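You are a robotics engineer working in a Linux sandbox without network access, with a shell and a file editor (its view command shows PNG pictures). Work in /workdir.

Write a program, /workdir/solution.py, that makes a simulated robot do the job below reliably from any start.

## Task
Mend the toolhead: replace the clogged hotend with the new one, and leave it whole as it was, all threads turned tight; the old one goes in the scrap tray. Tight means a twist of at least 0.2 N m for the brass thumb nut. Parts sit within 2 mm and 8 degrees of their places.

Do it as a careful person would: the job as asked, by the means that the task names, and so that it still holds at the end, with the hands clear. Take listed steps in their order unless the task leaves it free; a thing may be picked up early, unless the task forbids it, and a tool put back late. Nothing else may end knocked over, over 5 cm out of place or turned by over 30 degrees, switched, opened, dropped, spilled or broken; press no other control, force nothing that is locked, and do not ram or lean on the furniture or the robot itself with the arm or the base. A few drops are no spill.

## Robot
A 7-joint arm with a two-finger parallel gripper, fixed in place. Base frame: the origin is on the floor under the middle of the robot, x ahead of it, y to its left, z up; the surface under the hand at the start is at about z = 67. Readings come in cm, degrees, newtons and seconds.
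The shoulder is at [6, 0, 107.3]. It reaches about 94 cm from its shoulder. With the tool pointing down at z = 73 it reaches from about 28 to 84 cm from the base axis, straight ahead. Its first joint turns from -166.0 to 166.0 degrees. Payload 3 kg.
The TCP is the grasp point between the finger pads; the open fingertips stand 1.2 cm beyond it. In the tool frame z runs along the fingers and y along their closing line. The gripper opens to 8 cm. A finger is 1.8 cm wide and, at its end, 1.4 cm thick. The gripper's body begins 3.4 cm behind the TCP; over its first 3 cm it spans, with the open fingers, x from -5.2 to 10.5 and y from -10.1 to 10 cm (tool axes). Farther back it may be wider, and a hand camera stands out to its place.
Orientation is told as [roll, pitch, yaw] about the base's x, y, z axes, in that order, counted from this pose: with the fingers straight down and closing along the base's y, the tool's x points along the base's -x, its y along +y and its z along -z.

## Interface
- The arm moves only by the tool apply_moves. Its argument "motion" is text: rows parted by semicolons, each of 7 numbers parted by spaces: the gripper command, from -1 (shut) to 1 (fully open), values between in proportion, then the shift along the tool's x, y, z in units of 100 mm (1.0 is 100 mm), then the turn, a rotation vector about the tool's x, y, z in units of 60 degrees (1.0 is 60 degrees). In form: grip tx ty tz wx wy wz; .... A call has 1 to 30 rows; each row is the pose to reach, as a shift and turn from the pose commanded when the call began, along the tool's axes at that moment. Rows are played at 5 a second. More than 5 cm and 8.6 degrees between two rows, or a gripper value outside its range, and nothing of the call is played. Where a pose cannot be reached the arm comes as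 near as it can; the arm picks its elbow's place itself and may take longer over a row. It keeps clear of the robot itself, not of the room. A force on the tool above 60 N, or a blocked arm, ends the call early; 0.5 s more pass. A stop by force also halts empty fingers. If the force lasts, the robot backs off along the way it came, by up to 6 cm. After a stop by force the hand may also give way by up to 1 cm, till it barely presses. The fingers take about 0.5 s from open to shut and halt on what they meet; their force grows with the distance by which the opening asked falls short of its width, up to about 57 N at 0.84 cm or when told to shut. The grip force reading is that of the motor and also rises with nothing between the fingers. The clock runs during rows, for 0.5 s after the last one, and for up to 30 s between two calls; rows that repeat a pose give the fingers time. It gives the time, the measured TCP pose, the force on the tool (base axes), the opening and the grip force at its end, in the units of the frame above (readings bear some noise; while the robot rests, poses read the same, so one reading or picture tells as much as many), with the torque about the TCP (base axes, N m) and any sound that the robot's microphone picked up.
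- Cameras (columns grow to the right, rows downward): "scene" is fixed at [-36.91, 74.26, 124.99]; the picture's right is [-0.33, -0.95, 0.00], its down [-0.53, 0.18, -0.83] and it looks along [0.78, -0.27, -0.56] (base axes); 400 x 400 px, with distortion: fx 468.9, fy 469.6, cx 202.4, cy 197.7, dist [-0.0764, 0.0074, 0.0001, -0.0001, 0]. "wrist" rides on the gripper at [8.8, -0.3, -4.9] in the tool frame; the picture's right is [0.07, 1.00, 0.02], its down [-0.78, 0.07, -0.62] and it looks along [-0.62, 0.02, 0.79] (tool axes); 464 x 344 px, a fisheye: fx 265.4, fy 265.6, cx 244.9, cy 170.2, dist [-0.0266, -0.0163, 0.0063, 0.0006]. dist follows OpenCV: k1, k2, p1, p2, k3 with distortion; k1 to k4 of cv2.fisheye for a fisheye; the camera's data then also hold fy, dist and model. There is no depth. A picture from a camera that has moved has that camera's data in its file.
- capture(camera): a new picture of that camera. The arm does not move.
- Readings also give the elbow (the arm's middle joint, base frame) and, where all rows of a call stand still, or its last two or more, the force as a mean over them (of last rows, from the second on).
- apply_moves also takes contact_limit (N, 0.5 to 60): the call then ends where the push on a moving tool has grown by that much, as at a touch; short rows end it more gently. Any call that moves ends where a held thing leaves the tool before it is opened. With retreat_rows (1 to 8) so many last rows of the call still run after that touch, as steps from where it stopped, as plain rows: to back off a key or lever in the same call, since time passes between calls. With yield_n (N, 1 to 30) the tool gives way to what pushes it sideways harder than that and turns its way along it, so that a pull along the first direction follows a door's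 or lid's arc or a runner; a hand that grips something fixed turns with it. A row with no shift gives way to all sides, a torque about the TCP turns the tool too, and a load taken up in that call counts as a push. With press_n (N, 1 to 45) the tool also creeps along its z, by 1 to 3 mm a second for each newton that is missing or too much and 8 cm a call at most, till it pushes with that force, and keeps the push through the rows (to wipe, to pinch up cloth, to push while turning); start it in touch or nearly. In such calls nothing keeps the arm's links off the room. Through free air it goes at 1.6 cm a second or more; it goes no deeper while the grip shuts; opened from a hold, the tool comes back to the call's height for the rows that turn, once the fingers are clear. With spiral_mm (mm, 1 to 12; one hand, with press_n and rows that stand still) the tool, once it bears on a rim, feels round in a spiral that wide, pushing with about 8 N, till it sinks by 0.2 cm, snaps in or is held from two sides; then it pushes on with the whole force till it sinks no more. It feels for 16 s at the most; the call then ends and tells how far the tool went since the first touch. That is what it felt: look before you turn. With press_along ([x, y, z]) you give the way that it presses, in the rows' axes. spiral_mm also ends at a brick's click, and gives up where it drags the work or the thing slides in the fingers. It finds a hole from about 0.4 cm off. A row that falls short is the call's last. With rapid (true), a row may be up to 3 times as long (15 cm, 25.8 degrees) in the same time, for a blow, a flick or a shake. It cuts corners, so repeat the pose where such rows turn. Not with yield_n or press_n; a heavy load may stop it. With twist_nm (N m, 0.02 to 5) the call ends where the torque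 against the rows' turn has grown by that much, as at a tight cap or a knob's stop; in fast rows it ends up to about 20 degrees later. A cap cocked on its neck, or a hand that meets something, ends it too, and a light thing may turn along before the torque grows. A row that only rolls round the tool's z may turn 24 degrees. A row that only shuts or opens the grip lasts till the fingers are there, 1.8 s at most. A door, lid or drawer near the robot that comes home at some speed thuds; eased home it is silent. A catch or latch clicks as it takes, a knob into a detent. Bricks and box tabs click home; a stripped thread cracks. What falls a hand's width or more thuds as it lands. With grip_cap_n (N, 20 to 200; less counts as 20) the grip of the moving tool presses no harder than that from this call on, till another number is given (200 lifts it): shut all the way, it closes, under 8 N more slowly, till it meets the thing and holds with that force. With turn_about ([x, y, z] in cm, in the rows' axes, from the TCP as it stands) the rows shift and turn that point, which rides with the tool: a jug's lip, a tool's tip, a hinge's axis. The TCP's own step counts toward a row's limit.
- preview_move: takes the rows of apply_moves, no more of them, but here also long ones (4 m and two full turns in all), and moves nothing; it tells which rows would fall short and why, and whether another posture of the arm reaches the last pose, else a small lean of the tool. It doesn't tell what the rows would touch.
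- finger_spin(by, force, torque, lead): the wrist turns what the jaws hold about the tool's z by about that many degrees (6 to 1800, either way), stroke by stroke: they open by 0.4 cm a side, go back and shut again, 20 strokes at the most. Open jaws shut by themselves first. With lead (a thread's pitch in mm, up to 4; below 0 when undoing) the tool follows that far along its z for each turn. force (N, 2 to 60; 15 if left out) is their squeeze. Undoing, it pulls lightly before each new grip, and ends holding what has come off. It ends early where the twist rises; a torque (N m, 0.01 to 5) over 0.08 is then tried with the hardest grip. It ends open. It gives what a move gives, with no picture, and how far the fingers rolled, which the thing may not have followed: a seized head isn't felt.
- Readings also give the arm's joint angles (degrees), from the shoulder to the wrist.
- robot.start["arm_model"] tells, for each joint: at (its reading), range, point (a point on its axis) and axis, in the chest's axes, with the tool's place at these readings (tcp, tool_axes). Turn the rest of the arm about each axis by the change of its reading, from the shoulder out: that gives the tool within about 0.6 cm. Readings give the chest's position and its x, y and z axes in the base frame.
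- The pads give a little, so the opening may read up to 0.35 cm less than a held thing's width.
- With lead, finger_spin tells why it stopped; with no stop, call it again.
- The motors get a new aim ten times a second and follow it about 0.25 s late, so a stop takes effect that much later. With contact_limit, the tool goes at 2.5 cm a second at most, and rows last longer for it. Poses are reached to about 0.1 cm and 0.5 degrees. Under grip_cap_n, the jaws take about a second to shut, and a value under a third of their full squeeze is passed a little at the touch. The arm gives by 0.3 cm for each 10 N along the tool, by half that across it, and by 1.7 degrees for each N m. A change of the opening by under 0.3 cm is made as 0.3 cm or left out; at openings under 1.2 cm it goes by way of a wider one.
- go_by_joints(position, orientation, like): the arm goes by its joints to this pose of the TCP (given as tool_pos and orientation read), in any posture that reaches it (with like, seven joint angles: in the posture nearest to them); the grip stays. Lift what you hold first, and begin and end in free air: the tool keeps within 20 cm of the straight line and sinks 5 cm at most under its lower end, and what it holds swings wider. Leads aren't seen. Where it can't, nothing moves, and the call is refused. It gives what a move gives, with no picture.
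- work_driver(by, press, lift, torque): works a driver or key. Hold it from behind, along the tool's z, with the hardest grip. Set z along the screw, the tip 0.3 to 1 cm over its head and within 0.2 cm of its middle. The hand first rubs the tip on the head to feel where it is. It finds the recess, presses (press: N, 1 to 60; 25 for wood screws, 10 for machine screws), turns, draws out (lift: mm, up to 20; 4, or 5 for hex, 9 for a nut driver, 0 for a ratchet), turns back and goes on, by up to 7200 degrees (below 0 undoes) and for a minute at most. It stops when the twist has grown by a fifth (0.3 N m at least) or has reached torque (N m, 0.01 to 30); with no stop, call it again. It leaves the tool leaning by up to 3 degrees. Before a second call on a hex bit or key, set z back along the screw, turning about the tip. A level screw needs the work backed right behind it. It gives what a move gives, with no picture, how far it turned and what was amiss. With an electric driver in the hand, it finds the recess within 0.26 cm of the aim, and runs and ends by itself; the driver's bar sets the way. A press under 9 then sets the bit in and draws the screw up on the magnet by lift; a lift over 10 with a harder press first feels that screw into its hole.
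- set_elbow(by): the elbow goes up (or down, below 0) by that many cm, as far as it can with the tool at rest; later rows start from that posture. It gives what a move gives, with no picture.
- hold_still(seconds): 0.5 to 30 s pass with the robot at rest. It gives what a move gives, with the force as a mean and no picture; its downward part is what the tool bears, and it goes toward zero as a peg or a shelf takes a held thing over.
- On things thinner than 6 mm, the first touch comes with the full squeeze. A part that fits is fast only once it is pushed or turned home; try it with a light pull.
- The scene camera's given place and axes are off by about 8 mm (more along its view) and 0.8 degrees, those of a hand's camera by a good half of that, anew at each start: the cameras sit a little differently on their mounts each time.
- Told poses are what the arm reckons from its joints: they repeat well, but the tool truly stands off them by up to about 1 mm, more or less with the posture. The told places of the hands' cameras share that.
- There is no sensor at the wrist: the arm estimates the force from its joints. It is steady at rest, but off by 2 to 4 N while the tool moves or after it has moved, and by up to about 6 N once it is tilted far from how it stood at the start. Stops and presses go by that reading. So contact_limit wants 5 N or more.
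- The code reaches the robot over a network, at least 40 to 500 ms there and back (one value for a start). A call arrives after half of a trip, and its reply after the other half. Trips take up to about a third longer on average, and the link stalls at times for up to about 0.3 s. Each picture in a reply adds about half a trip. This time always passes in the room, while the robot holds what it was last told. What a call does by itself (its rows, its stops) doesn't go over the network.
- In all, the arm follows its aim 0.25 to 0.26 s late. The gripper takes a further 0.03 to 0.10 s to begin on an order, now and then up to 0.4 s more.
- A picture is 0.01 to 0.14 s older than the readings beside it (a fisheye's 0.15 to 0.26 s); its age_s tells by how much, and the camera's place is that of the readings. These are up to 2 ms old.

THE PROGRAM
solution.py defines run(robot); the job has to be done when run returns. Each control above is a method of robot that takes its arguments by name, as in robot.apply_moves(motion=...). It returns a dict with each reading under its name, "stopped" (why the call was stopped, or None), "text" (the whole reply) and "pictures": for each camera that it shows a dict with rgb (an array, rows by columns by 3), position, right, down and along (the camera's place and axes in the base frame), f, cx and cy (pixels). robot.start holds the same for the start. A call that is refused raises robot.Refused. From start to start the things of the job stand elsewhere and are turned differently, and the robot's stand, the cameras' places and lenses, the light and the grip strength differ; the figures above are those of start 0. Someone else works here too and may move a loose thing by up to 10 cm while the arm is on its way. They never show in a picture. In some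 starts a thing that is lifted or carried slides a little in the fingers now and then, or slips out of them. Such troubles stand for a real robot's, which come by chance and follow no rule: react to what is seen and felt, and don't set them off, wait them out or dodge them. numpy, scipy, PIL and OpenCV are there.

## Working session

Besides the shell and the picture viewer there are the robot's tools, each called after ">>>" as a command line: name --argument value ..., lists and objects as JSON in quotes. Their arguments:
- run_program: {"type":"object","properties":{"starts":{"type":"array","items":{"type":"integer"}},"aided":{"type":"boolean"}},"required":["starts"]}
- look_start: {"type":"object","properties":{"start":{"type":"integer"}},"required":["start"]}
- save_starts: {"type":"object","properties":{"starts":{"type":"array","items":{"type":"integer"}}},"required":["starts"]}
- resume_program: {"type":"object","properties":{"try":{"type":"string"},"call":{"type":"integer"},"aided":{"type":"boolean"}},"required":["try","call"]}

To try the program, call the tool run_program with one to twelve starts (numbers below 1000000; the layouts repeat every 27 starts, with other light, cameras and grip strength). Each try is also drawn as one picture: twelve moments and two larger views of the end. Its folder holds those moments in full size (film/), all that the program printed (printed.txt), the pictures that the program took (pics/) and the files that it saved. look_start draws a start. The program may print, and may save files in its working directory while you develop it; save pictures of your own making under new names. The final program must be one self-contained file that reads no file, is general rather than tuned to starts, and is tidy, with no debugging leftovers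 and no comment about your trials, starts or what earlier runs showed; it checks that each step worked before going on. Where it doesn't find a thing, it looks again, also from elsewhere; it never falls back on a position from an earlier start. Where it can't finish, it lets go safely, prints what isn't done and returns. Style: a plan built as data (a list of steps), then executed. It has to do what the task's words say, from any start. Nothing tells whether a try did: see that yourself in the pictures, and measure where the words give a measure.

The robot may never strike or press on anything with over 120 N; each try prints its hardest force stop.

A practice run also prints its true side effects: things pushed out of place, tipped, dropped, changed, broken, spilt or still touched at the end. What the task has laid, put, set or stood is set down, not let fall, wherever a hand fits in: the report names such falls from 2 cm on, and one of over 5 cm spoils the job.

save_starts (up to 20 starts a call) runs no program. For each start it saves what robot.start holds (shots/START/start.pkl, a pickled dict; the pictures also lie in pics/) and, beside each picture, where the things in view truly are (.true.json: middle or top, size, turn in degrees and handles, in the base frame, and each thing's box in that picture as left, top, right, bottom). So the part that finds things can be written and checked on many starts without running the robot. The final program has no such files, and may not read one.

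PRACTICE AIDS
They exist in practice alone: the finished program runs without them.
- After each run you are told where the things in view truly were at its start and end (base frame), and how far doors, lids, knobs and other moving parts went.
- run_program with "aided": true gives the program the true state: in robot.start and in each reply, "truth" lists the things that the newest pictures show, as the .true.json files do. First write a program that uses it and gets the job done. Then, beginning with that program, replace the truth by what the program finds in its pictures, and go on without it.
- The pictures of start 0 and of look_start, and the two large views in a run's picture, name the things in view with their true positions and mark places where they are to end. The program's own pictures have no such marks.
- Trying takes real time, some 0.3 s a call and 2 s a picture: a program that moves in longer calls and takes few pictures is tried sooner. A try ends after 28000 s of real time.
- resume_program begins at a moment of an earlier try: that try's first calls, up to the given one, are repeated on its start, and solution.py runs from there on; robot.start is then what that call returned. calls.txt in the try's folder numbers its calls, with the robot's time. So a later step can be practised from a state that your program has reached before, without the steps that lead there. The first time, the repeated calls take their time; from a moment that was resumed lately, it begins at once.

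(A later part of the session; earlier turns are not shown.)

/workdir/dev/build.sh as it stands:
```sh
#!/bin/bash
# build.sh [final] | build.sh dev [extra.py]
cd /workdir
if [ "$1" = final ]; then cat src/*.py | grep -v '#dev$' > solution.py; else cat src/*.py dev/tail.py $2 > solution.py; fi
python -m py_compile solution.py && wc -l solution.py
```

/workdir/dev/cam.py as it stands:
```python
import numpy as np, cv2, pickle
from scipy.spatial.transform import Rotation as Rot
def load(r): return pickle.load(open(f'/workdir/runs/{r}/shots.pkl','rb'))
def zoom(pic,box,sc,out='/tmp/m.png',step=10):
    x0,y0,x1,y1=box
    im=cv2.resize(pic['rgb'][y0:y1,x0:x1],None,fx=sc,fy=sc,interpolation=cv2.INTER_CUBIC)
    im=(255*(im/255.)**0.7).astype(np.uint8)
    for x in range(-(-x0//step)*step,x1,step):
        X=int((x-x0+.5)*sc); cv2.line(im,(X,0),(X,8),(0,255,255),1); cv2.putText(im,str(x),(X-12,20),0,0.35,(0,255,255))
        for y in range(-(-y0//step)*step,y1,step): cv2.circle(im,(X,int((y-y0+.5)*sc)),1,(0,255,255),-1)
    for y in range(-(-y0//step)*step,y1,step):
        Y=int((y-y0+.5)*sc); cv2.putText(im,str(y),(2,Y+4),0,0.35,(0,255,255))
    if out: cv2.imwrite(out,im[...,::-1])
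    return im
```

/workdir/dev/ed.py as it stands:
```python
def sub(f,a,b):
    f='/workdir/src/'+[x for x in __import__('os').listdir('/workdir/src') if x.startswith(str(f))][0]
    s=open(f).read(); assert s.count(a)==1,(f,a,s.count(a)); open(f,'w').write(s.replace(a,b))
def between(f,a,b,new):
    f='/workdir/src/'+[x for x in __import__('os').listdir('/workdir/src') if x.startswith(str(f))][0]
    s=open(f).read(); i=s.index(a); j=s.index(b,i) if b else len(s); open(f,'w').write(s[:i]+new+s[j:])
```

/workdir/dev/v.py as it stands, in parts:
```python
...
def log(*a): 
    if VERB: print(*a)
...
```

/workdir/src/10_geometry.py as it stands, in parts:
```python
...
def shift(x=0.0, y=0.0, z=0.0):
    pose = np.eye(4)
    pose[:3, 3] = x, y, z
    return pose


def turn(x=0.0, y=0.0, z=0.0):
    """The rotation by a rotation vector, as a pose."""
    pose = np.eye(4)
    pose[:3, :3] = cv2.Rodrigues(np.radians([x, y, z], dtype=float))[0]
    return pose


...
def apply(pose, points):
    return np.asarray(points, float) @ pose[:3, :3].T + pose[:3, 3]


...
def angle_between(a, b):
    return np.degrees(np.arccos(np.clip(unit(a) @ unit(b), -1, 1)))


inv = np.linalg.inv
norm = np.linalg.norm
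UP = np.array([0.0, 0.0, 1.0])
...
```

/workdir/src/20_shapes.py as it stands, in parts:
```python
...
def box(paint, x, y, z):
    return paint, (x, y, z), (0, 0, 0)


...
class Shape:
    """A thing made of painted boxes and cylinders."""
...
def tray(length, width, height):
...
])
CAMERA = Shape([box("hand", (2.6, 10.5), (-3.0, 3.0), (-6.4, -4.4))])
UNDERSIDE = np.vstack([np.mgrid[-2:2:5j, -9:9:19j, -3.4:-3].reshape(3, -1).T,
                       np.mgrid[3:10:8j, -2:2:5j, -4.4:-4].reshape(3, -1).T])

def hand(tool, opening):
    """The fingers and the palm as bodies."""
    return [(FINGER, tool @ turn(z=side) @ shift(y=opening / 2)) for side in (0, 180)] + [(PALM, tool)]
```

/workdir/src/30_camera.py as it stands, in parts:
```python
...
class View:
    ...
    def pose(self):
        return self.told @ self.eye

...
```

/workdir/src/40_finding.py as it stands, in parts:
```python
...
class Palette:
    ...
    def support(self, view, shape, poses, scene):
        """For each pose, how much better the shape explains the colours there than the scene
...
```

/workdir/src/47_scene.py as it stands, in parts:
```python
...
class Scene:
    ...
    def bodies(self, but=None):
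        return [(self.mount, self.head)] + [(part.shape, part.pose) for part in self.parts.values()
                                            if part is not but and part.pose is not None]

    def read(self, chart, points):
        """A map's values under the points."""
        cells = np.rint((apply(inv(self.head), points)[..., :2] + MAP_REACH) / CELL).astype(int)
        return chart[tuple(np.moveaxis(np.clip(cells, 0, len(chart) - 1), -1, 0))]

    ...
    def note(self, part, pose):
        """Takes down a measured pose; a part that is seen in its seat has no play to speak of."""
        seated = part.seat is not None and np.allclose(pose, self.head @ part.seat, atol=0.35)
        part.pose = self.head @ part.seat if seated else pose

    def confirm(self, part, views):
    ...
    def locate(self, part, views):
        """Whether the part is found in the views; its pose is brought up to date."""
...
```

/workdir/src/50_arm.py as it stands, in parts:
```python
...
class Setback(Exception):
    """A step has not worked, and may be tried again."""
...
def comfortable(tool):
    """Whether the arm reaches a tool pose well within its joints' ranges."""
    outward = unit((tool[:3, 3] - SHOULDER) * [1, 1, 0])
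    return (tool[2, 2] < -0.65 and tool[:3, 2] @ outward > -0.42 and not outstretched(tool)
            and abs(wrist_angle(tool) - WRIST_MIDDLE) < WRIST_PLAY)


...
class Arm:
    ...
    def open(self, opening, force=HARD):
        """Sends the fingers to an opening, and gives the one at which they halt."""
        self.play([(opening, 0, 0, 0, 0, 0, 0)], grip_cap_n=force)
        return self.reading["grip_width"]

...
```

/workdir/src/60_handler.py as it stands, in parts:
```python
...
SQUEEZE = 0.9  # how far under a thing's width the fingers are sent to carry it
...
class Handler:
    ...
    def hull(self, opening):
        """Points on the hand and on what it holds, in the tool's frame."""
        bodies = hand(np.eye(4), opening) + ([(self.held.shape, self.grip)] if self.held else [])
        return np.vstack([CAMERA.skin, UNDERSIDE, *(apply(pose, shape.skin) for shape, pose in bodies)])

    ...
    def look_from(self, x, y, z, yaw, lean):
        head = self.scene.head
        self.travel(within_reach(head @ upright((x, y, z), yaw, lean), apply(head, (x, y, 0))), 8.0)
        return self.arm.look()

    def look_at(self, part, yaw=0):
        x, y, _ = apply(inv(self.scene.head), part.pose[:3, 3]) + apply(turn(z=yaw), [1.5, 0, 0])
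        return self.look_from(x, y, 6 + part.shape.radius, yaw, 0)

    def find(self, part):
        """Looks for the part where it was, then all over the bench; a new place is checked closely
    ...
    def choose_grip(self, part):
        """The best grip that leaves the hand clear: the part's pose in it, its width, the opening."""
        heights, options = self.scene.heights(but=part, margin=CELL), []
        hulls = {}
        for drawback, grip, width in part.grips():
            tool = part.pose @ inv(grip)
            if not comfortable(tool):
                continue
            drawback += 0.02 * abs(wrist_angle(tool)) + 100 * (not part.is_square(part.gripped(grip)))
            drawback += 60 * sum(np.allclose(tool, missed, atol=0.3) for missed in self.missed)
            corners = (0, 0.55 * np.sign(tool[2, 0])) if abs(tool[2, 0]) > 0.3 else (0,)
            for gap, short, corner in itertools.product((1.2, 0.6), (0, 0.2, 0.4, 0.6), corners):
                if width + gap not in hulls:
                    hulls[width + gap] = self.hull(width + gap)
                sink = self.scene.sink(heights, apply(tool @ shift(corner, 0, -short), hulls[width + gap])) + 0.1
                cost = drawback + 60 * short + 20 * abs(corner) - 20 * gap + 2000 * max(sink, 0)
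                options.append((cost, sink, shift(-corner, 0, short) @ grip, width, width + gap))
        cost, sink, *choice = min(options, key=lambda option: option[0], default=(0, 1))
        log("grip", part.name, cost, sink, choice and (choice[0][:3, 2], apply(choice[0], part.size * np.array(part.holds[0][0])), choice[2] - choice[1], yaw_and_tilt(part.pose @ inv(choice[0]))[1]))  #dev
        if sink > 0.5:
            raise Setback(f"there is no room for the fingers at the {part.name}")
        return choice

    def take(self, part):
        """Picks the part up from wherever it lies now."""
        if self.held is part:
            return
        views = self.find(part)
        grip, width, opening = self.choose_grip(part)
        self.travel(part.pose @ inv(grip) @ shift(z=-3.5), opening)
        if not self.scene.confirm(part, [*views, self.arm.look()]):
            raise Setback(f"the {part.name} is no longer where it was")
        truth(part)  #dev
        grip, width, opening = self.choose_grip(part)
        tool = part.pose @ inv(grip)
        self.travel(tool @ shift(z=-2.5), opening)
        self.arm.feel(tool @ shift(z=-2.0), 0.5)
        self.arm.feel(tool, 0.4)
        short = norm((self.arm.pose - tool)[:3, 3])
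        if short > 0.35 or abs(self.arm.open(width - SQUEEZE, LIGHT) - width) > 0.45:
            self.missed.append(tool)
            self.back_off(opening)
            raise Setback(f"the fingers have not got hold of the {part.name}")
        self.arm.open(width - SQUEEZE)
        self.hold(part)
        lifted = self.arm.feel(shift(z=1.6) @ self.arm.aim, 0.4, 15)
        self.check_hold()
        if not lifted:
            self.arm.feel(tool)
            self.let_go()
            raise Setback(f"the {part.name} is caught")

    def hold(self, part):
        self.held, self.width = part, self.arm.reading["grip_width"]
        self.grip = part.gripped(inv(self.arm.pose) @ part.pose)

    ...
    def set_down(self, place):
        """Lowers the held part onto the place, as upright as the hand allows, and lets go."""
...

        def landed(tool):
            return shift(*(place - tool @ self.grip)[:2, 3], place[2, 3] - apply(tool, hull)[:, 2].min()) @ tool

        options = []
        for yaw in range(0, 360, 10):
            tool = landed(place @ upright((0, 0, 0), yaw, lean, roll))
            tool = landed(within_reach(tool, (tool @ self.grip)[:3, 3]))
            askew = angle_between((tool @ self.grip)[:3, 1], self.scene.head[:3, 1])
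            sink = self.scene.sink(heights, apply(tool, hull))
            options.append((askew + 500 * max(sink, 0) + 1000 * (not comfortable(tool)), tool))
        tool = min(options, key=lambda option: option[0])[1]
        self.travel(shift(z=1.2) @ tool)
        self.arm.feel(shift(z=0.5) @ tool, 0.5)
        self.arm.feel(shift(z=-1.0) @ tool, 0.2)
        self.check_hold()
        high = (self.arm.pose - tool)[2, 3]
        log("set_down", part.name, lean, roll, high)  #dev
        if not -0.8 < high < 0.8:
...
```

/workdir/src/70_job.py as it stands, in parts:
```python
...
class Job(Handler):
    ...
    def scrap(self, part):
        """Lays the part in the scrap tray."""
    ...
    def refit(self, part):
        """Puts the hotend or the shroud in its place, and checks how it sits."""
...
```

```bash
cd /workdir && cat src/70_job.py src/80_plan.py; cat dev/tail.py dev/x_drop.py
```

```text
# ---------------------------------------------------------------- the steps of the job

STROKE = np.linspace(0, 239, 11)  # the rows of one stroke of the wrist
PITCH = 0.088                     # of the studs, at the design's size
TIGHT = 0.26                      # N m; well over the 0.2 asked, as the reading is noisy


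class Job(Handler):

    def find_toolhead(self):
        """Looks round for the toolhead, and takes its size from two more views at different heights."""
        bearing = min(heading(self.home - SHOULDER), MAST_FREE)
        self.arm.open(8.0)
        for swing, reach in SCAN:
            if bearing + swing > MAST_FREE:
                continue
            self.arm.swing_round(bearing + swing, reach, (self.home - SHOULDER)[2], 5)
            views = [self.arm.look()]
            palette = Palette(views[0])
            poses = [spot_toolhead(views[0], palette)]
            for above in ((0, -3, 27), (0, 3, 17)):
                if poses[-1] is not None:
                    self.arm.move(poses[-1] @ upright(above, 0, 10))
                    views.append(self.arm.look())
                    poses.append(spot_toolhead(views[-1], palette))
            if poses[-1] is None:
                continue
            far, near = ((pose - view.pose)[:3, 3] for pose, view in zip(poses[1:], views[1:]))
            size = (views[2].pose - views[1].pose)[:3, 3] @ (far - near) / norm(far - near) ** 2
            log("size", size)  #dev
            if 0.8 < size < 1.25:
                self.scene = Scene(shift(*(size - 1) * near) @ poses[-1], size, palette)
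                return
        raise Setback("the toolhead is nowhere to be seen")

    def measure_toolhead(self):
        """Fits the toolhead's pose and size, and the camera's seat on the hand, to views from all
        round; a touch on the fan gives the height."""
        views = [self.look_from(*place) for place in MEASURING_VIEWS]
        self.calibrate(views, 0.0, 0.7, (14, 10, 6, 4, 3))
        touch = self.scene.head @ upright((0, 0, self.scene.size * (POST_TOP + FAN_TOP) + TIP), 90)
        self.travel(shift(z=1.5) @ touch, 0.0)
        self.arm.feel(shift(z=-1.2) @ touch, 0.2)
        self.arm.move(shift(z=-0.12) @ self.arm.aim)
        rise = (self.arm.pose - touch)[2, 3]
        self.arm.move(shift(z=4) @ touch)
        if abs(rise) > 1.0:
            raise Setback("the fan is not felt where it is seen")
        self.calibrate(views, rise, 0.003, (8, 4, 2, 2))
        self.scene.palette.learn(views, self.scene.bodies())

    def calibrate(self, views, rise, doubt, reaches):
        """Renews the scene from the views; the fan's top is higher by rise, give or take doubt."""
        scene, eye, top = self.scene, self.arm.eye, POST_TOP + FAN_TOP
        fan = scene.head @ shift(z=scene.size * top + rise)

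        def build(x):
            for view in views:
                view.eye = eye @ shift(*x[5:8]) @ turn(*x[8:11])
            return assembly(fan @ shift(*x[:3]) @ turn(z=x[3]) @ grow(scene.size + x[4]) @ shift(z=-top), x[11:])

        spread = [0.6, 0.6, doubt, 2, 0.03] + [0.5] * 3 + [0.6] * 3 + [0.1] * 2
        x, confirmed = fit(views, build, spread, reaches, scene.bodies()[-1:])
        log("calibrate", rise, x, confirmed)  #dev
        if min(confirmed) < 0.45:
            raise Setback("the views of the toolhead do not agree")
        size = scene.size + x[4]
        self.scene = Scene(build(x)[0][1] @ grow(1 / size), size, scene.palette)
        self.arm.eye = views[0].eye
        truth(self.scene.parts["shroud"])  #dev

    def survey(self):
        """Maps the bench, and makes sure that the tray and the new hotend are there."""
        scene, new = self.scene, self.scene.parts["new hotend"]
        views = [self.look_from(*place) for place in SURVEY_VIEWS]
        scene.map_bench(views)
        more = (self.look_from(*place) for place in SEARCH_VIEWS)
        if not any(scene.measure_tray(view) for view in itertools.chain(views, more)):
            raise Setback("the scrap tray is nowhere to be seen")
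        if not any(scene.locate(new, [view]) for view in views[::-1]):
            self.find(new)
        truth(new), truth(scene.parts["scrap tray"])  #dev
        scene.map_bench(views)

    def at_nut(self, nut, wrist):
        """Brings the open fingers round a nut on its stud, with their tips just above the fan."""
        size = self.scene.size
        point = (*nut.seat[:2, 3], size * (POST_TOP + FAN_TOP) + TIP + 0.12)
        tool = self.scene.head @ upright(point, wrist_angle(self.scene.head @ upright(point, 0)) - wrist)
        self.width = size * nut.holds[0][1]
        self.arm.open(self.width + 0.8)
        if norm((self.arm.aim - tool)[:2, 3]) > 0.4:
            self.travel(tool, self.width + 0.8)
        else:
            self.arm.move(shift(z=max((tool - self.arm.aim)[2, 3], 0)) @ self.arm.aim)
            self.arm.move(shift(z=(self.arm.aim - tool)[2, 3]) @ tool)
        if not self.arm.feel(tool, 0.4):
            self.back_off(self.width + 1.2)
            raise Setback(f"the fingers do not get round the {nut.name}")

    def stroke(self, sense, force):
        """Opens the fingers, winds them back, grips the nut and turns it (sense 1 does it up).
        The wrist is given time to come to rest, or the grip would drag the nut back."""
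        rows = [(self.width + 0.7, 0, 0, 0, 0, 0, -sense * angle) for angle in [*STROKE, *STROKE[[-1, -1]]]]
        rows += [(0, 0, 0, 0, 0, 0, -sense * angle) for angle in STROKE[::-1]]
        if not self.arm.play(rows, grip_cap_n=force):
            raise Setback("a stroke of the wrist has been cut short")
        if abs(self.arm.reading["grip_width"] - self.width) > 0.5:
            raise Setback("the nut is not between the fingers")

    def on_thread(self, pull):
        """Whether the gripped nut resists a light pull. If it doesn't, it stays lifted."""
        aim = self.arm.aim
        self.arm.follow([shift(z=pull) @ aim] * 2, 1.0)
        lag = pull - (self.arm.pose - aim)[2, 3]
        log("lag", lag, self.arm.reading["wrist_force"], nutz())  #dev
        held_back = lag > 0.35 * pull or not self.arm.move(shift(z=1.2) @ aim, 0.3, contact_limit=8)
        if held_back:
            self.arm.move(aim)
        return held_back

    def unscrew(self, nut):
        """Turns the nut by strokes till it lifts off."""
        self.at_nut(nut, WRIST_MIDDLE - 120)
        for _ in range(24):
            self.stroke(-1, HARD)
            if not self.on_thread(0.45):
                nut.pose = self.scene.head @ shift(*nut.seat[:2, 3], self.scene.size * STUD_TOP + 1.1)
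                self.hold(nut)
                self.check_hold()
                return
        raise Setback(f"the {nut.name} has not come off")

    def scrap(self, part):
        """Lays the part in the scrap tray."""
        bin_ = self.scene.parts["scrap tray"]
        self.take(part)
        self.find(bin_)
        if not self.set_down(shift(*bin_.pose[:2, 3], self.scene.bench + 0.4)):
            raise Setback("the tray's floor is not where it was expected")
        self.find(part)
        if norm((part.pose - bin_.pose)[:2, 3]) > 3:
            raise Setback(f"the {part.name} is not in the tray")

    def refit(self, part):
        """Puts the hotend or the shroud in its place, and checks how it sits."""
        self.insert(part, part.seat, self.scene.size * part.entry, part.nudges)
        self.let_go()
        views = [self.look_from(1, 2, 9, 70, 0), self.look_from(2, 0, 9, 0, 0)]
        part.pose, sure = self.scene.refine(part, views, part.pose)
        off = inv(self.scene.head_in(views[-1]) @ part.seat) @ part.pose
        log("sits", part.name, sure, off[:3, 3], angle_between(off[:3, 2], UP))  #dev
        truth(part)  #dev
        if sure < 1 or norm(off[:3, 3] * [1, 1, 0.7]) > part.leeway or angle_between(off[:3, 2], UP) > 7:
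            raise Setback(f"the {part.name} does not sit right")
        part.pose = self.scene.head @ part.seat

    def start_nut(self, nut):
        """Sets the nut on its stud and turns it, still in the same grip, till the thread holds."""
        def caught():
            axis, pressed = shift(*nut.pose[:3, 3]), shift(z=-0.12) @ self.arm.aim
            angles = np.linspace(0, wrist_angle(pressed) - WRIST_MIDDLE - 120, 30)
            self.arm.follow([axis @ turn(z=angle) @ inv(axis) @ pressed for angle in angles], 1.0)
            self.arm.move(shift(z=0.08) @ self.arm.aim)
            self.check_hold()
            return self.on_thread(0.4)

        top = shift(*nut.seat[:2, 3], self.scene.size * STUD_TOP - 0.1) @ turn(z=135)
        self.insert(nut, top, 0.1, nut.nudges, caught)
        self.held, nut.pose = None, self.scene.head @ top

    def gap(self, nut):
        """How far the nut on its stud stands above its seat."""
        self.arm.open(self.width + 1.6)
        view, seat = self.arm.look(), self.scene.head @ nut.seat
        found = []
        for start in np.arange(0, 0.9, 0.2):
            def build(x):
                return [(nut.shape, shift(*x[1] * view.pose[:3, 0]) @ seat @ shift(z=start + x[0]))]

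            x, (confirmed,) = fit([view], build, [0.2, 0.1], (5, 3, 2), self.scene.bodies(but=nut))
            found.append((confirmed, start + x[0]))
        confirmed, gap = max(found)
        log("gap", nut.name, gap, confirmed, nutz())  #dev
        if confirmed < 0.25:
            raise Setback(f"the {nut.name} is not seen on its stud")
        nut.pose = self.scene.head @ nut.seat @ shift(z=gap)
        return gap

    def run_down(self, nut):
        """Turns the nut down with so light a grip that the fingers slip once it is seated."""
        advance = self.scene.size * PITCH * STROKE[-1] / 360
        self.at_nut(nut, WRIST_MIDDLE + 120)
        for _ in range(int(max(self.gap(nut), 0) / advance) + 1):
            self.stroke(1, LIGHT)
            log("stroke", self.arm.reading["torque"], nutz())  #dev
        if self.gap(nut) > 0.25:
            raise Setback(f"the {nut.name} has not gone down")

    def twists(self, count, step):
        """Turns on by small steps, and gives the twist felt after each."""
        for _ in range(count):
            self.arm.move(self.arm.aim @ turn(z=step))
            yield self.arm.reading["torque"][2]

    def tighten(self, nut):
        """Runs the nut down, then turns on with the hardest grip till it is felt to be tight.
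        The pads ride over the knurls at last, so it is the peak of the twist that counts."""
        self.run_down(nut)
        self.at_nut(nut, WRIST_MIDDLE)
        idle = np.mean(list(self.twists(8, 3.0)))
        self.arm.open(0.0)
        felt, peak = [0.0, 0.0], 0.0
        for twist in self.twists(24, 3.0):
            felt.append(twist - idle)
            peak = max(peak, np.mean(felt[-3:]))
            if peak > 2 * TIGHT:
                break
        else:
            self.at_nut(nut, WRIST_MIDDLE + 120)
            for _ in range(2):
                self.stroke(1, HARD)
        log("tight", idle, peak, np.array(felt[2:]), nutz())  #dev
        self.back_off(self.width + 0.8)
        log("after", nutz())  #dev
        if peak < TIGHT:
            raise Setback(f"the {nut.name} is not tight yet")
        print(f"The {nut.name} is tightened to about {peak:.2f} N m.")

    def inspect(self):
        """Withdraws the hand, and checks from above that everything is where it belongs."""
        view = self.look_from(-2, 5, 20, 0, 5)
        for name in ("shroud", "right nut", "left nut"):
            if not self.scene.confirm(self.scene.parts[name], [view]):
                raise Setback(f"the {name} is not seen in its place")

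    def give_up(self):
        """Sets down what is held, and takes the hand clear."""
        try:
            if self.held:
                self.set_aside(self.held)
        except (Setback, self.arm.robot.Refused):
            self.arm.feel(shift(z=-12) @ self.arm.aim, 0.5)
        self.arm.open(min(self.arm.reading["grip_width"] + 1.0, 8.0))
        if self.scene:
            self.arm.move(shift(z=self.scene.bench + 20 - self.arm.aim[2, 3]) @ self.arm.aim)


# ---------------------------------------------------------------- the plan

PLAN = [
    ("find the toolhead", Job.find_toolhead),
    ("measure the toolhead", Job.measure_toolhead),
    ("look over the bench", Job.survey),
    ("unscrew the right nut", Job.unscrew, "right nut"),
    ("set the right nut aside", Job.set_aside, "right nut"),
    ("unscrew the left nut", Job.unscrew, "left nut"),
    ("set the left nut aside", Job.set_aside, "left nut"),
    ("take off the shroud", Job.set_aside, "shroud"),
    ("put the clogged hotend in the scrap tray", Job.scrap, "clogged hotend"),
    ("fit the new hotend", Job.refit, "new hotend"),
    ("put the shroud back", Job.refit, "shroud"),
    ("start the right nut", Job.start_nut, "right nut"),
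    ("tighten the right nut", Job.tighten, "right nut"),
    ("start the left nut", Job.start_nut, "left nut"),
    ("tighten the left nut", Job.tighten, "left nut"),
    ("check the finished toolhead", Job.inspect),
]
ATTEMPTS = 6


def carry_out(job, what, step, *names):
    """Does one step of the plan, and again after a setback; tells whether it has worked."""
    for _ in range(ATTEMPTS):
        try:
            log("=====", what)  #dev
            step(job, *(job.scene.parts[name] for name in names))
            return True
        except (Setback, job.arm.robot.Refused) as setback:
            print(f"{what}: {setback}")
    return False


def run(robot):
    job = Job(robot)
    DEV["job"] = job  #dev
    for done, step in enumerate(PLAN):
        if not carry_out(job, *step):
            job.give_up()
            print("Not done: " + "; ".join(what for what, *_ in PLAN[done:]))
            return
    print("The toolhead is mended.")


# ======================= development only =======================
import pickle, time as _time, traceback, builtins
np.set_printoptions(linewidth=250, precision=2, suppress=True)
DEV = dict(t=0, truth={}, shots=[], job=None, n=0)
_LOG = open('log.txt', 'w')
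def log(*a):
    f = lambda x: f'{x:.2f}' if isinstance(x, (float, np.floating)) else str(x).replace('\n', '')
    _LOG.write(f"{DEV['t']:6.1f} " + ' '.join(f(x) for x in a) + '\n'); _LOG.flush()
def print(*a): log('PRINT', *a); builtins.print(*a)
def keep(pic, arm):
    p = dict(pic); j = DEV['job']; sc = j.scene
    p.update(tag=str(DEV['t']), truth=DEV['all'], p=arm.pose[:3, 3], R=arm.pose[:3, :3], w=arm.reading['grip_width'], eye=arm.eye)
    if sc: p.update(head=sc.head, size=sc.size, tones=sc.palette.tones.copy(), poses={k: v.pose for k, v in sc.parts.items()}, held=j.held and j.held.name, grip=j.grip,
                    tray=sc.parts['scrap tray'].solids if 'scrap tray' in sc.parts else None)
    DEV['shots'].append(p); log('shot', len(DEV['shots']) - 1)
_N = {'shroud': ('fan shroud', .75), 'right nut': ('brass thumb nut', .915), 'left nut': ('brass thumb nut', .915), 'new hotend': ('new hotend', 0), 'clogged hotend': ('clogged hotend', 0), 'scrap tray': ('scrap tray', 1.3)}
def truth(part):
    name, z = _N[part.name]; sc = DEV['job'].scene; c = apply(part.pose, [0, 0, z * part.size]); H = inv(sc.head)
    ts = [t for t in DEV['all'] or [] if t['name'] == name and 'centre' in t]
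    tilt = angle_between(part.pose[:3, 2], UP)
    if not ts: return log('  est', part.name, apply(H, c), 'yaw', heading((H @ part.pose)[:, 0]), 'tilt', tilt)
    t = min(ts, key=lambda t: norm(c - t['centre']))
    log('  est', part.name, apply(H, c), 'true', apply(H, t['centre']), 'err', H[:3, :3] @ (c - t['centre']), 'dyaw', wrap(heading(part.pose[:, 0]) - t['yaw'] - 90), 'tilt', tilt, t['foot_top_z'])
def nutz(): return [(t['foot_top_z'][0], t['yaw']) for t in DEV['all'] or [] if t['name'] == 'brass thumb nut']
class Spy:
    def __init__(s, r): s.r = r; s.start = r.start; s.Refused = r.Refused; DEV['all'] = r.start.get('truth')
    def __getattr__(s, name):
        def call(**kw):
            try: l = getattr(s.r, name)(**kw)
            except s.Refused as e: log('REFUSED', name, e, kw); raise
            DEV['all'] = l.get('truth'); DEV['n'] += 1
            if 'tool_pos' in l:
                DEV['t'] = l['time_s']; j = DEV['job']
                t = [x for x in l['text'].split('\n') if not x.startswith(('chest', 'elbow', 'joint', 'time_s', 'tool_pos', 'orientation', 'wrist_force', 'torque', 'grip_width', 'grasp_force', 'mean'))]
                T = (inv(j.scene.head) if j.scene else np.eye(4)) @ tool_pose(l); y, tl = yaw_and_tilt(T)
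                log('    .', DEV['n'], name[:5], T[:3, 3], f'{wrap(y):.1f}', tl[:2].round(1), 'F', l['wrist_force'], 'T', l['torque'][2], 'w', l['grip_width'], l['grasp_force'], np.round(l['joint angles']).astype(int), l['stopped'] or '', ' / '.join(t)[:200])
            return l
        return call
_run = run
def run(robot):
    c0 = _time.process_time()
    try: _run(Spy(robot))
    except Exception: log(traceback.format_exc().replace('\n', ' | ')); raise
    finally:
        log('cpu', _time.process_time() - c0); pickle.dump(DEV['shots'], open('shots.pkl', 'wb')); sc = DEV['job'].scene
        if sc: np.savez_compressed('map.npz', bare=sc.bare, clutter=sc.clutter, heights=sc.heights())

# dev: lets things go on the way, to practise the recovery
_rng = np.random.default_rng(); _D = dict(n=0, on=False)
_travel, _play = Handler.travel, Arm.play
def travel(self, goal, opening=None):
    far = norm((goal - self.arm.aim)[:2, 3]) > 4
    _D['on'] = bool(self.held) and far and _D['n'] < 6 and _rng.random() < (0.55 if 'nut' in self.held.name else 0.3)
    try: return _travel(self, goal, opening)
    finally: _D['on'] = False
def play(self, rows, **o):
    if _D['on'] and len(rows) > 3:
        _D['on'] = False; _D['n'] += 1; k = _rng.integers(0, len(rows) - 1); w = rows[0][0]
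        rows = np.array(rows[:k + 4], float); rows[k:, 0] += 2.2; log('PRINT DROP', DEV['job'].held.name, k)
        _play(self, rows, **o); _play(self, [(w, 0, 0, 0, 0, 0, 0)]); return False
    return _play(self, rows, **o)
Handler.travel, Arm.play = travel, play
```

```bash
cd /workdir && ls runs/031_start2 && grep -h "refine scrap tray" runs/03[01]_start*/log.txt | cut -c1-150 | head -60; cat dev/st.sh; df -h /workdir | tail -1
```

```text
calls.txt
film
film.png
log.txt
map.npz
pics
printed.txt
shots.pkl
solution.py
 284.9 refine scrap tray 1 [ 0.49 -0.38  0.09 -7.15 -0.7   1.77] 0.74 2.85
 284.9 refine scrap tray 1 [ 0.38 -0.35  0.27 -4.59 -0.24 -7.58] 0.80 2.85
 284.9 refine scrap tray 1 [ 0.45 -0.32  0.3  -3.91  1.33 10.41] 0.68 2.82
 284.9 refine scrap tray 1 [  0.38  -0.35   0.27  -4.6    0.42 -17.56] 0.79 2.85
 284.9 refine scrap tray 1 [-0.12  0.02  0.11 -1.85 -0.35  0.25] 0.73 2.88
 321.4 refine scrap tray 1 [ 0.42  0.04  0.33 -2.33 -1.28  4.1 ] 0.82 2.86
 321.4 refine scrap tray 1 [ 0.41  0.02  0.35 -1.37 -0.66 -5.87] 0.85 2.86
 321.4 refine scrap tray 1 [ 0.42  0.04  0.33 -2.2  -1.52 14.1 ] 0.82 2.86
 321.4 refine scrap tray 1 [  0.41   0.02   0.35  -1.49  -0.53 -15.86] 0.84 2.86
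 321.4 refine scrap tray 1 [-0.15 -0.02  0.12 -4.3   0.26 -1.54] 0.80 2.88
 287.1 refine scrap tray 1 [ 0.41  0.27  0.19 -3.83 -0.23 -0.59] 0.90 2.88
 287.1 refine scrap tray 1 [ 0.41  0.27  0.19 -3.85 -0.58  9.41] 0.89 2.88
 287.1 refine scrap tray 1 [  0.34   0.38   0.22   0.15  -3.31 -10.32] 0.85 2.88
 287.1 refine scrap tray 1 [ 0.34  0.37  0.22  0.98 -3.16 19.64] 0.86 2.88
 287.1 refine scrap tray 1 [-0.23 -0.2   0.2   0.52 -3.23  0.48] 0.87 2.88
 297.7 refine scrap tray 1 [ 0.59 -0.04  0.27 -0.69 -1.5   3.17] 0.84 2.88
 297.7 refine scrap tray 1 [ 0.59 -0.04  0.26 -0.51 -1.32 -6.84] 0.83 2.88
 297.7 refine scrap tray 1 [ 0.59 -0.04  0.28 -0.29 -1.43 13.1 ] 0.83 2.88
 297.7 refine scrap tray 1 [  0.56  -0.03   0.34   0.78  -1.   -16.97] 0.84 2.86
 297.7 refine scrap tray 1 [-0.1  -0.01  0.03 -2.29  0.33  0.32] 0.82 2.88
 403.4 refine scrap tray 1 [0.26 0.31 0.39 0.84 0.33 2.14] 0.79 2.89
 403.4 refine scrap tray 1 [ 0.12  0.35  0.59  1.    2.85 -7.85] 0.73 2.86
 403.4 refine scrap tray 1 [ 0.13  0.35  0.59  0.37  2.99 12.06] 0.74 2.86
 403.4 refine scrap tray 1 [  0.12   0.36   0.59   1.27   2.74 -17.82] 0.73 2.86
 403.4 refine scrap tray 1 [-0.07 -0.18  0.39  0.71  0.23  0.19] 0.79 2.89
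 408.3 refine scrap tray 1 [ 0.13  0.07  0.37 -0.01 -0.74  1.54] 0.84 2.86
 408.3 refine scrap tray 1 [ 0.13  0.07  0.37 -0.07 -0.71 -8.45] 0.84 2.86
 408.3 refine scrap tray 1 [  0.27   0.39   0.85  24.06 -12.11   5.69] 0.47 2.38
 408.3 refine scrap tray 1 [  0.13   0.07   0.37  -0.37  -0.62 -18.43] 0.83 2.86
 408.3 refine scrap tray 1 [ 0.04 -0.11 -0.02 -0.76 -0.92 -0.57] 0.84 2.86
 413.6 refine scrap tray 2 [ 0.34  0.27  0.37 -1.27 -0.21  1.66] 0.75 2.85
 413.6 refine scrap tray 2 [ 0.34  0.27  0.37 -1.26 -0.09 -8.33] 0.75 2.85
 413.6 refine scrap tray 2 [ 0.34  0.27  0.37 -1.23 -0.33 11.65] 0.75 2.85
 413.6 refine scrap tray 2 [  0.34   0.27   0.37  -1.27   0.01 -18.33] 0.75 2.85
 413.6 refine scrap tray 2 [ 0.03  0.04  0.   -1.18  0.49  0.11] 0.75 2.85
 290.0 refine scrap tray 1 [ 0.09  0.13 -0.98 -0.26 -0.38  1.29] 0.68 2.89
 290.0 refine scrap tray 1 [ 0.22  0.28  0.44 -0.6   5.29  1.05] 0.69 2.86
 290.0 refine scrap tray 1 [ 0.18  0.32  0.43  0.65  4.9  -8.47] 0.69 2.88
 290.0 refine scrap tray 1 [  0.2   -0.05  -0.37  -3.02  18.74 -10.72] 0.64 2.89
 290.0 refine scrap tray 1 [-0.06 -0.04  0.37  0.05  4.53  0.58] 0.68 2.90
 294.6 refine scrap tray 1 [0.18 0.4  0.21 3.22 0.16 1.31] 0.88 2.88
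 294.6 refine scrap tray 1 [ 0.02  0.16  0.35  0.91 -0.85 -8.73] 0.86 2.90
 294.6 refine scrap tray 1 [ 0.03  0.16  0.36  0.89 -0.71 11.26] 0.86 2.90
 294.6 refine scrap tray 1 [-0.6   0.49 -1.1  -4.5   0.64  0.88] 0.75 2.85
 294.6 refine scrap tray 1 [ 0.26 -0.03 -0.15  2.81 -3.93  0.03] 0.87 2.88
 299.3 refine scrap tray 2 [0.5  0.34 0.1  1.17 0.39 1.18] 0.67 2.89
 299.3 refine scrap tray 2 [-0.34  0.31 -0.74  6.11 -0.47  1.55] 0.35 2.63
 299.3 refine scrap tray 2 [ 0.5   0.34  0.1   1.21  0.24 -8.81] 0.67 2.89
 299.3 refine scrap tray 2 [ 0.42  0.34  0.09 -0.94 -1.14  9.93] 0.61 2.90
 299.3 refine scrap tray 2 [-0.01 -0.01 -0.12 -1.48 -0.34 -0.14] 0.65 2.89
 348.3 refine scrap tray 1 [ 0.45  0.11  0.29 -0.35 -2.74  5.9 ] 0.89 2.87
 348.3 refine scrap tray 1 [ 0.44  0.1   0.29 -0.86 -2.52 -4.06] 0.86 2.87
 348.3 refine scrap tray 1 [ 0.45  0.11  0.29 -0.04 -2.77 15.89] 0.89 2.87
 348.3 refine scrap tray 1 [  0.42   0.06   0.34  -2.11  -1.7  -14.1 ] 0.79 2.87
 348.3 refine scrap tray 1 [-0.19 -0.24  0.51 -0.05  0.26 -0.18] 0.81 2.89
 353.9 refine scrap tray 1 [-0.06  0.1   0.34 -3.77 -0.07 -4.14] 0.76 2.89
 353.9 refine scrap tray 1 [-0.06  0.1   0.35 -3.84 -0.38  5.87] 0.77 2.89
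 353.9 refine scrap tray 1 [ -0.03   0.09   0.41  -4.83   0.59 -14.06] 0.76 2.89
 353.9 refine scrap tray 1 [ 0.06  0.25  0.12 -0.12 -0.17 15.83] 0.96 2.89
 353.9 refine scrap tray 1 [ 0.    0.05 -0.17 -3.07 -0.81 -0.03] 0.79 2.89
#!/bin/bash
# st.sh RUN pattern
for d in $(ls -d /workdir/runs/$1_start* | sort -t t -k3 -n); do grep -E "$2" $d/log.txt | sed "s/^/${d##*start}: /" | cut -c1-${3:-200}; done
/dev/vda        252G  4.1G   78G   6% /
```

```bash
cd /workdir && cp -r src src_ctx5 && cat > /tmp/e1.py <<'EOF'
exec(open('/workdir/dev/ed.py').read())
between(20,'CAMERA = Shape(','def hand(','''

def lattice(*spans):
    """Points, a centimetre apart at most, on the faces of a box."""
    steps = [np.linspace(low, high, int(high - low) + 2) for low, high in spans]
    points = np.stack(np.meshgrid(*steps), -1).reshape(-1, 3)
    return points[((points == points.min(0)) | (points == points.max(0))).any(1)]


HAND_BULK = np.vstack([
    lattice((-2.6, 2.6), (-10.1, 10.1), (-9.0, -3.4)),  # the palm,
    lattice((-5.2, 0.0), (-5.0, 5.0), (-6.4, -4.6)),    # the camera's bracket,
    lattice((2.6, 10.5), (-3.0, 3.0), (-7.4, -4.4)),    # the camera
    lattice((-6.0, 6.0), (-6.0, 6.0), (-16.0, -6.4)),   # and the wrist
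])


''')
sub(60,'''        bodies = hand(np.eye(4), opening) + ([(self.held.shape, self.grip)] if self.held else [])
        return np.vstack([CAMERA.skin, UNDERSIDE, *(apply(pose, shape.skin) for shape, pose in bodies)])''',
'''        bodies = hand(np.eye(4), opening)[:2] + ([(self.held.shape, self.grip)] if self.held else [])
        return np.vstack([HAND_BULK, *(apply(pose, shape.skin) for shape, pose in bodies)])''')
sub(60,'''    def look_at(self, part, yaw=0):
        x, y, _ = apply(inv(self.scene.head), part.pose[:3, 3]) + apply(turn(z=yaw), [1.5, 0, 0])
        return self.look_from(x, y, 6 + part.shape.radius, yaw, 0)
''','''    def look_at(self, part, yaw=0, height=None):
        x, y, _ = apply(inv(self.scene.head), part.pose[:3, 3]) + apply(turn(z=yaw), [1.5, 0, 0])
        return self.look_from(x, y, height or 6 + part.shape.radius, yaw, 0)
''')
sub(60,'''                if width + gap not in hulls:
                    hulls[width + gap] = self.hull(width + gap)
''','''                if width + gap not in hulls:
                    hulls[width + gap] = np.vstack([self.hull(width + gap) - back * UP for back in (0, 1.25, 2.5)])
''')
sub(60,'''        """The best grip that leaves the hand clear: the part's pose in it, its width, the opening."""''',
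'''        """The best grip that the hand has a clear way to: the part's pose in it, its width, the opening."""''')
sub(60,'''        views = self.find(part)
        grip, width, opening = self.choose_grip(part)
''','''        before, views = part.pose, self.find(part)
        if self.missed or before is None or not np.allclose(part.pose, before, atol=1.0):
            for other in self.scene.neighbours(part):
                self.find(other)
        grip, width, opening = self.choose_grip(part)
''')
sub(60,'''        self.arm.open(width - SQUEEZE)
        self.hold(part)
''','''        self.missed.clear()
        self.arm.open(width - SQUEEZE)
        self.hold(part)
''')
sub(60,'''            askew = angle_between((tool @ self.grip)[:3, 1], self.scene.head[:3, 1])
            sink = self.scene.sink(heights, apply(tool, hull))
            options.append((askew + 500 * max(sink, 0) + 1000 * (not comfortable(tool)), tool))''',
'''            _, askew, tilt = map(angle_between, (tool @ self.grip)[:3, :3].T, self.scene.head[:3, :3].T)
            sink = self.scene.sink(heights, apply(tool, hull))
            options.append((askew + 8 * tilt + 500 * max(sink, 0) + 2000 * (not comfortable(tool)), tool))''')
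sub(47,'''    def read(self, chart, points):''','''    def seated(self, part, pose):
        return part.seat is not None and np.allclose(pose, self.head @ part.seat, atol=0.35)

    def neighbours(self, part):
        """The loose things so near to the part that it may have knocked them."""
        return [other for other in self.parts.values()
                if other is not part and other.pose is not None and not self.seated(other, other.pose)
                and norm((other.pose - part.pose)[:3, 3]) < other.shape.radius + part.shape.radius + 2]

    def read(self, chart, points):''')
sub(47,'''        seated = part.seat is not None and np.allclose(pose, self.head @ part.seat, atol=0.35)
        part.pose = self.head @ part.seat if seated else pose
''','''        part.pose = self.head @ part.seat if self.seated(part, pose) else pose
''')
between(70,'    def scrap(self, part):','    def refit(','''    def scrap(self, part):
        """Lays the part in the scrap tray."""
        scene, bin_ = self.scene, self.scene.parts["scrap tray"]
        self.take(part)
        view = self.look_at(bin_, height=5.6)
        log("tray there", scene.palette.support(view, bin_.shape, [bin_.pose], scene.bodies(but=bin_)))  #dev
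        if scene.palette.support(view, bin_.shape, [bin_.pose], scene.bodies(but=bin_))[0] < 2.3:
            self.find(bin_)
        if not self.set_down(shift(*bin_.pose[:2, 3], scene.bench + 0.4)):
            raise Setback("the tray's floor is not where it was expected")
        scene.locate(bin_, self.find(part))
        if norm((part.pose - bin_.pose)[:2, 3]) > 3:
            raise Setback(f"the {part.name} is not in the tray")

''')
sub(80,'ATTEMPTS = 6','ATTEMPTS = 10')
EOF
python /tmp/e1.py && dev/build.sh dev && cat dev/v.py
```

```text
1542 solution.py
import sys,glob,time; sys.path.insert(0,'/workdir/dev')
from cam import *; from mont import mont
for _f in sorted(glob.glob('/workdir/src/*.py')): exec(compile(open(_f).read(),_f,'exec'))
np.set_printoptions(linewidth=250,precision=2,suppress=True)
def tp(p):
    T=np.eye(4); T[:3,:3]=p['R']; T[:3,3]=p['p']; return T
def mk(p,eye=None):
    v=View(p,hand(tp(p),p['w']),p.get('eye',np.eye(4)) if eye is None else eye); v.tool=tp(p); v.pic=p; return v
def draw(v,bodies,others=(),sc=3,reach=2,crop=True,handm=False):
    im=cv2.resize(np.clip(v.rgb,0,255).astype(np.uint8),None,fx=sc,fy=sc,interpolation=cv2.INTER_CUBIC); P=[]
    if handm:
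        g=np.stack(np.meshgrid(np.arange(0,464,4),np.arange(0,344,4)),-1).reshape(-1,2)
        for q in g[(v.paints([],g)[1]==1)|~v.covers(g)]: cv2.circle(im,tuple(int((a+.5)*sc) for a in q),1,(255,0,255),-1)
    for b in bodies:
        pts,n,seen,cl=v.edges(b,[*bodies,*others],reach,3.0); px=v.project(apply(b[1],pts)); P.append(px)
        for a,s,c in zip(px,seen,cl):
            A=tuple(int((q+.5)*sc) for q in a); B=tuple(int((q+.5)*sc) for q in s)
            if c>0.4: cv2.line(im,A,B,(255,255,0),1)
            cv2.circle(im,A,1,(0,255,0) if c>0.4 and norm(a-s)<1 else (255,0,0) if c>0.4 else (0,120,255),-1)
    if crop and P and len(np.vstack(P)):
        P=np.vstack(P); lo=np.maximum(P.min(0)-12,0)*sc; hi=(P.max(0)+12)*sc; im=im[int(lo[1]):int(hi[1]),int(lo[0]):int(hi[0])]
    return im
def things(tr,name): return [t for t in (tr or []) if t['name']==name and 'centre' in t]
def eyeof(e): return shift(*e[:3])@turn(*e[3:6])
import pickle
def log(*a): 
    if VERB: print(*a)
VERB=False
def truth(*a): pass
_C={}
def shots(run):
    if run not in _C: _C[run]=pickle.load(open(f'/workdir/runs/{run}/shots.pkl','rb'))
    return _C[run]
def state(run,i):
    p=shots(run)[i]; v=mk(p); pal=Palette(v)
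    if 'head' not in p: return v,None
    pal.tones[:len(p['tones'])]=p['tones']; sc=Scene(p['head'],p['size'],pal)
    if p['tray']:
        t=Tray('scrap tray',(10,10,2.6)); t.solids=p['tray']; t.shape=Shape(t.solids); sc.parts['scrap tray']=t
    for k,q in p['poses'].items(): sc.parts[k].pose=q
    try: m=np.load(f'/workdir/runs/{run}/map.npz'); sc.bare,sc.clutter=m['bare'],m['clutter']
    except Exception: pass
    return v,sc
```

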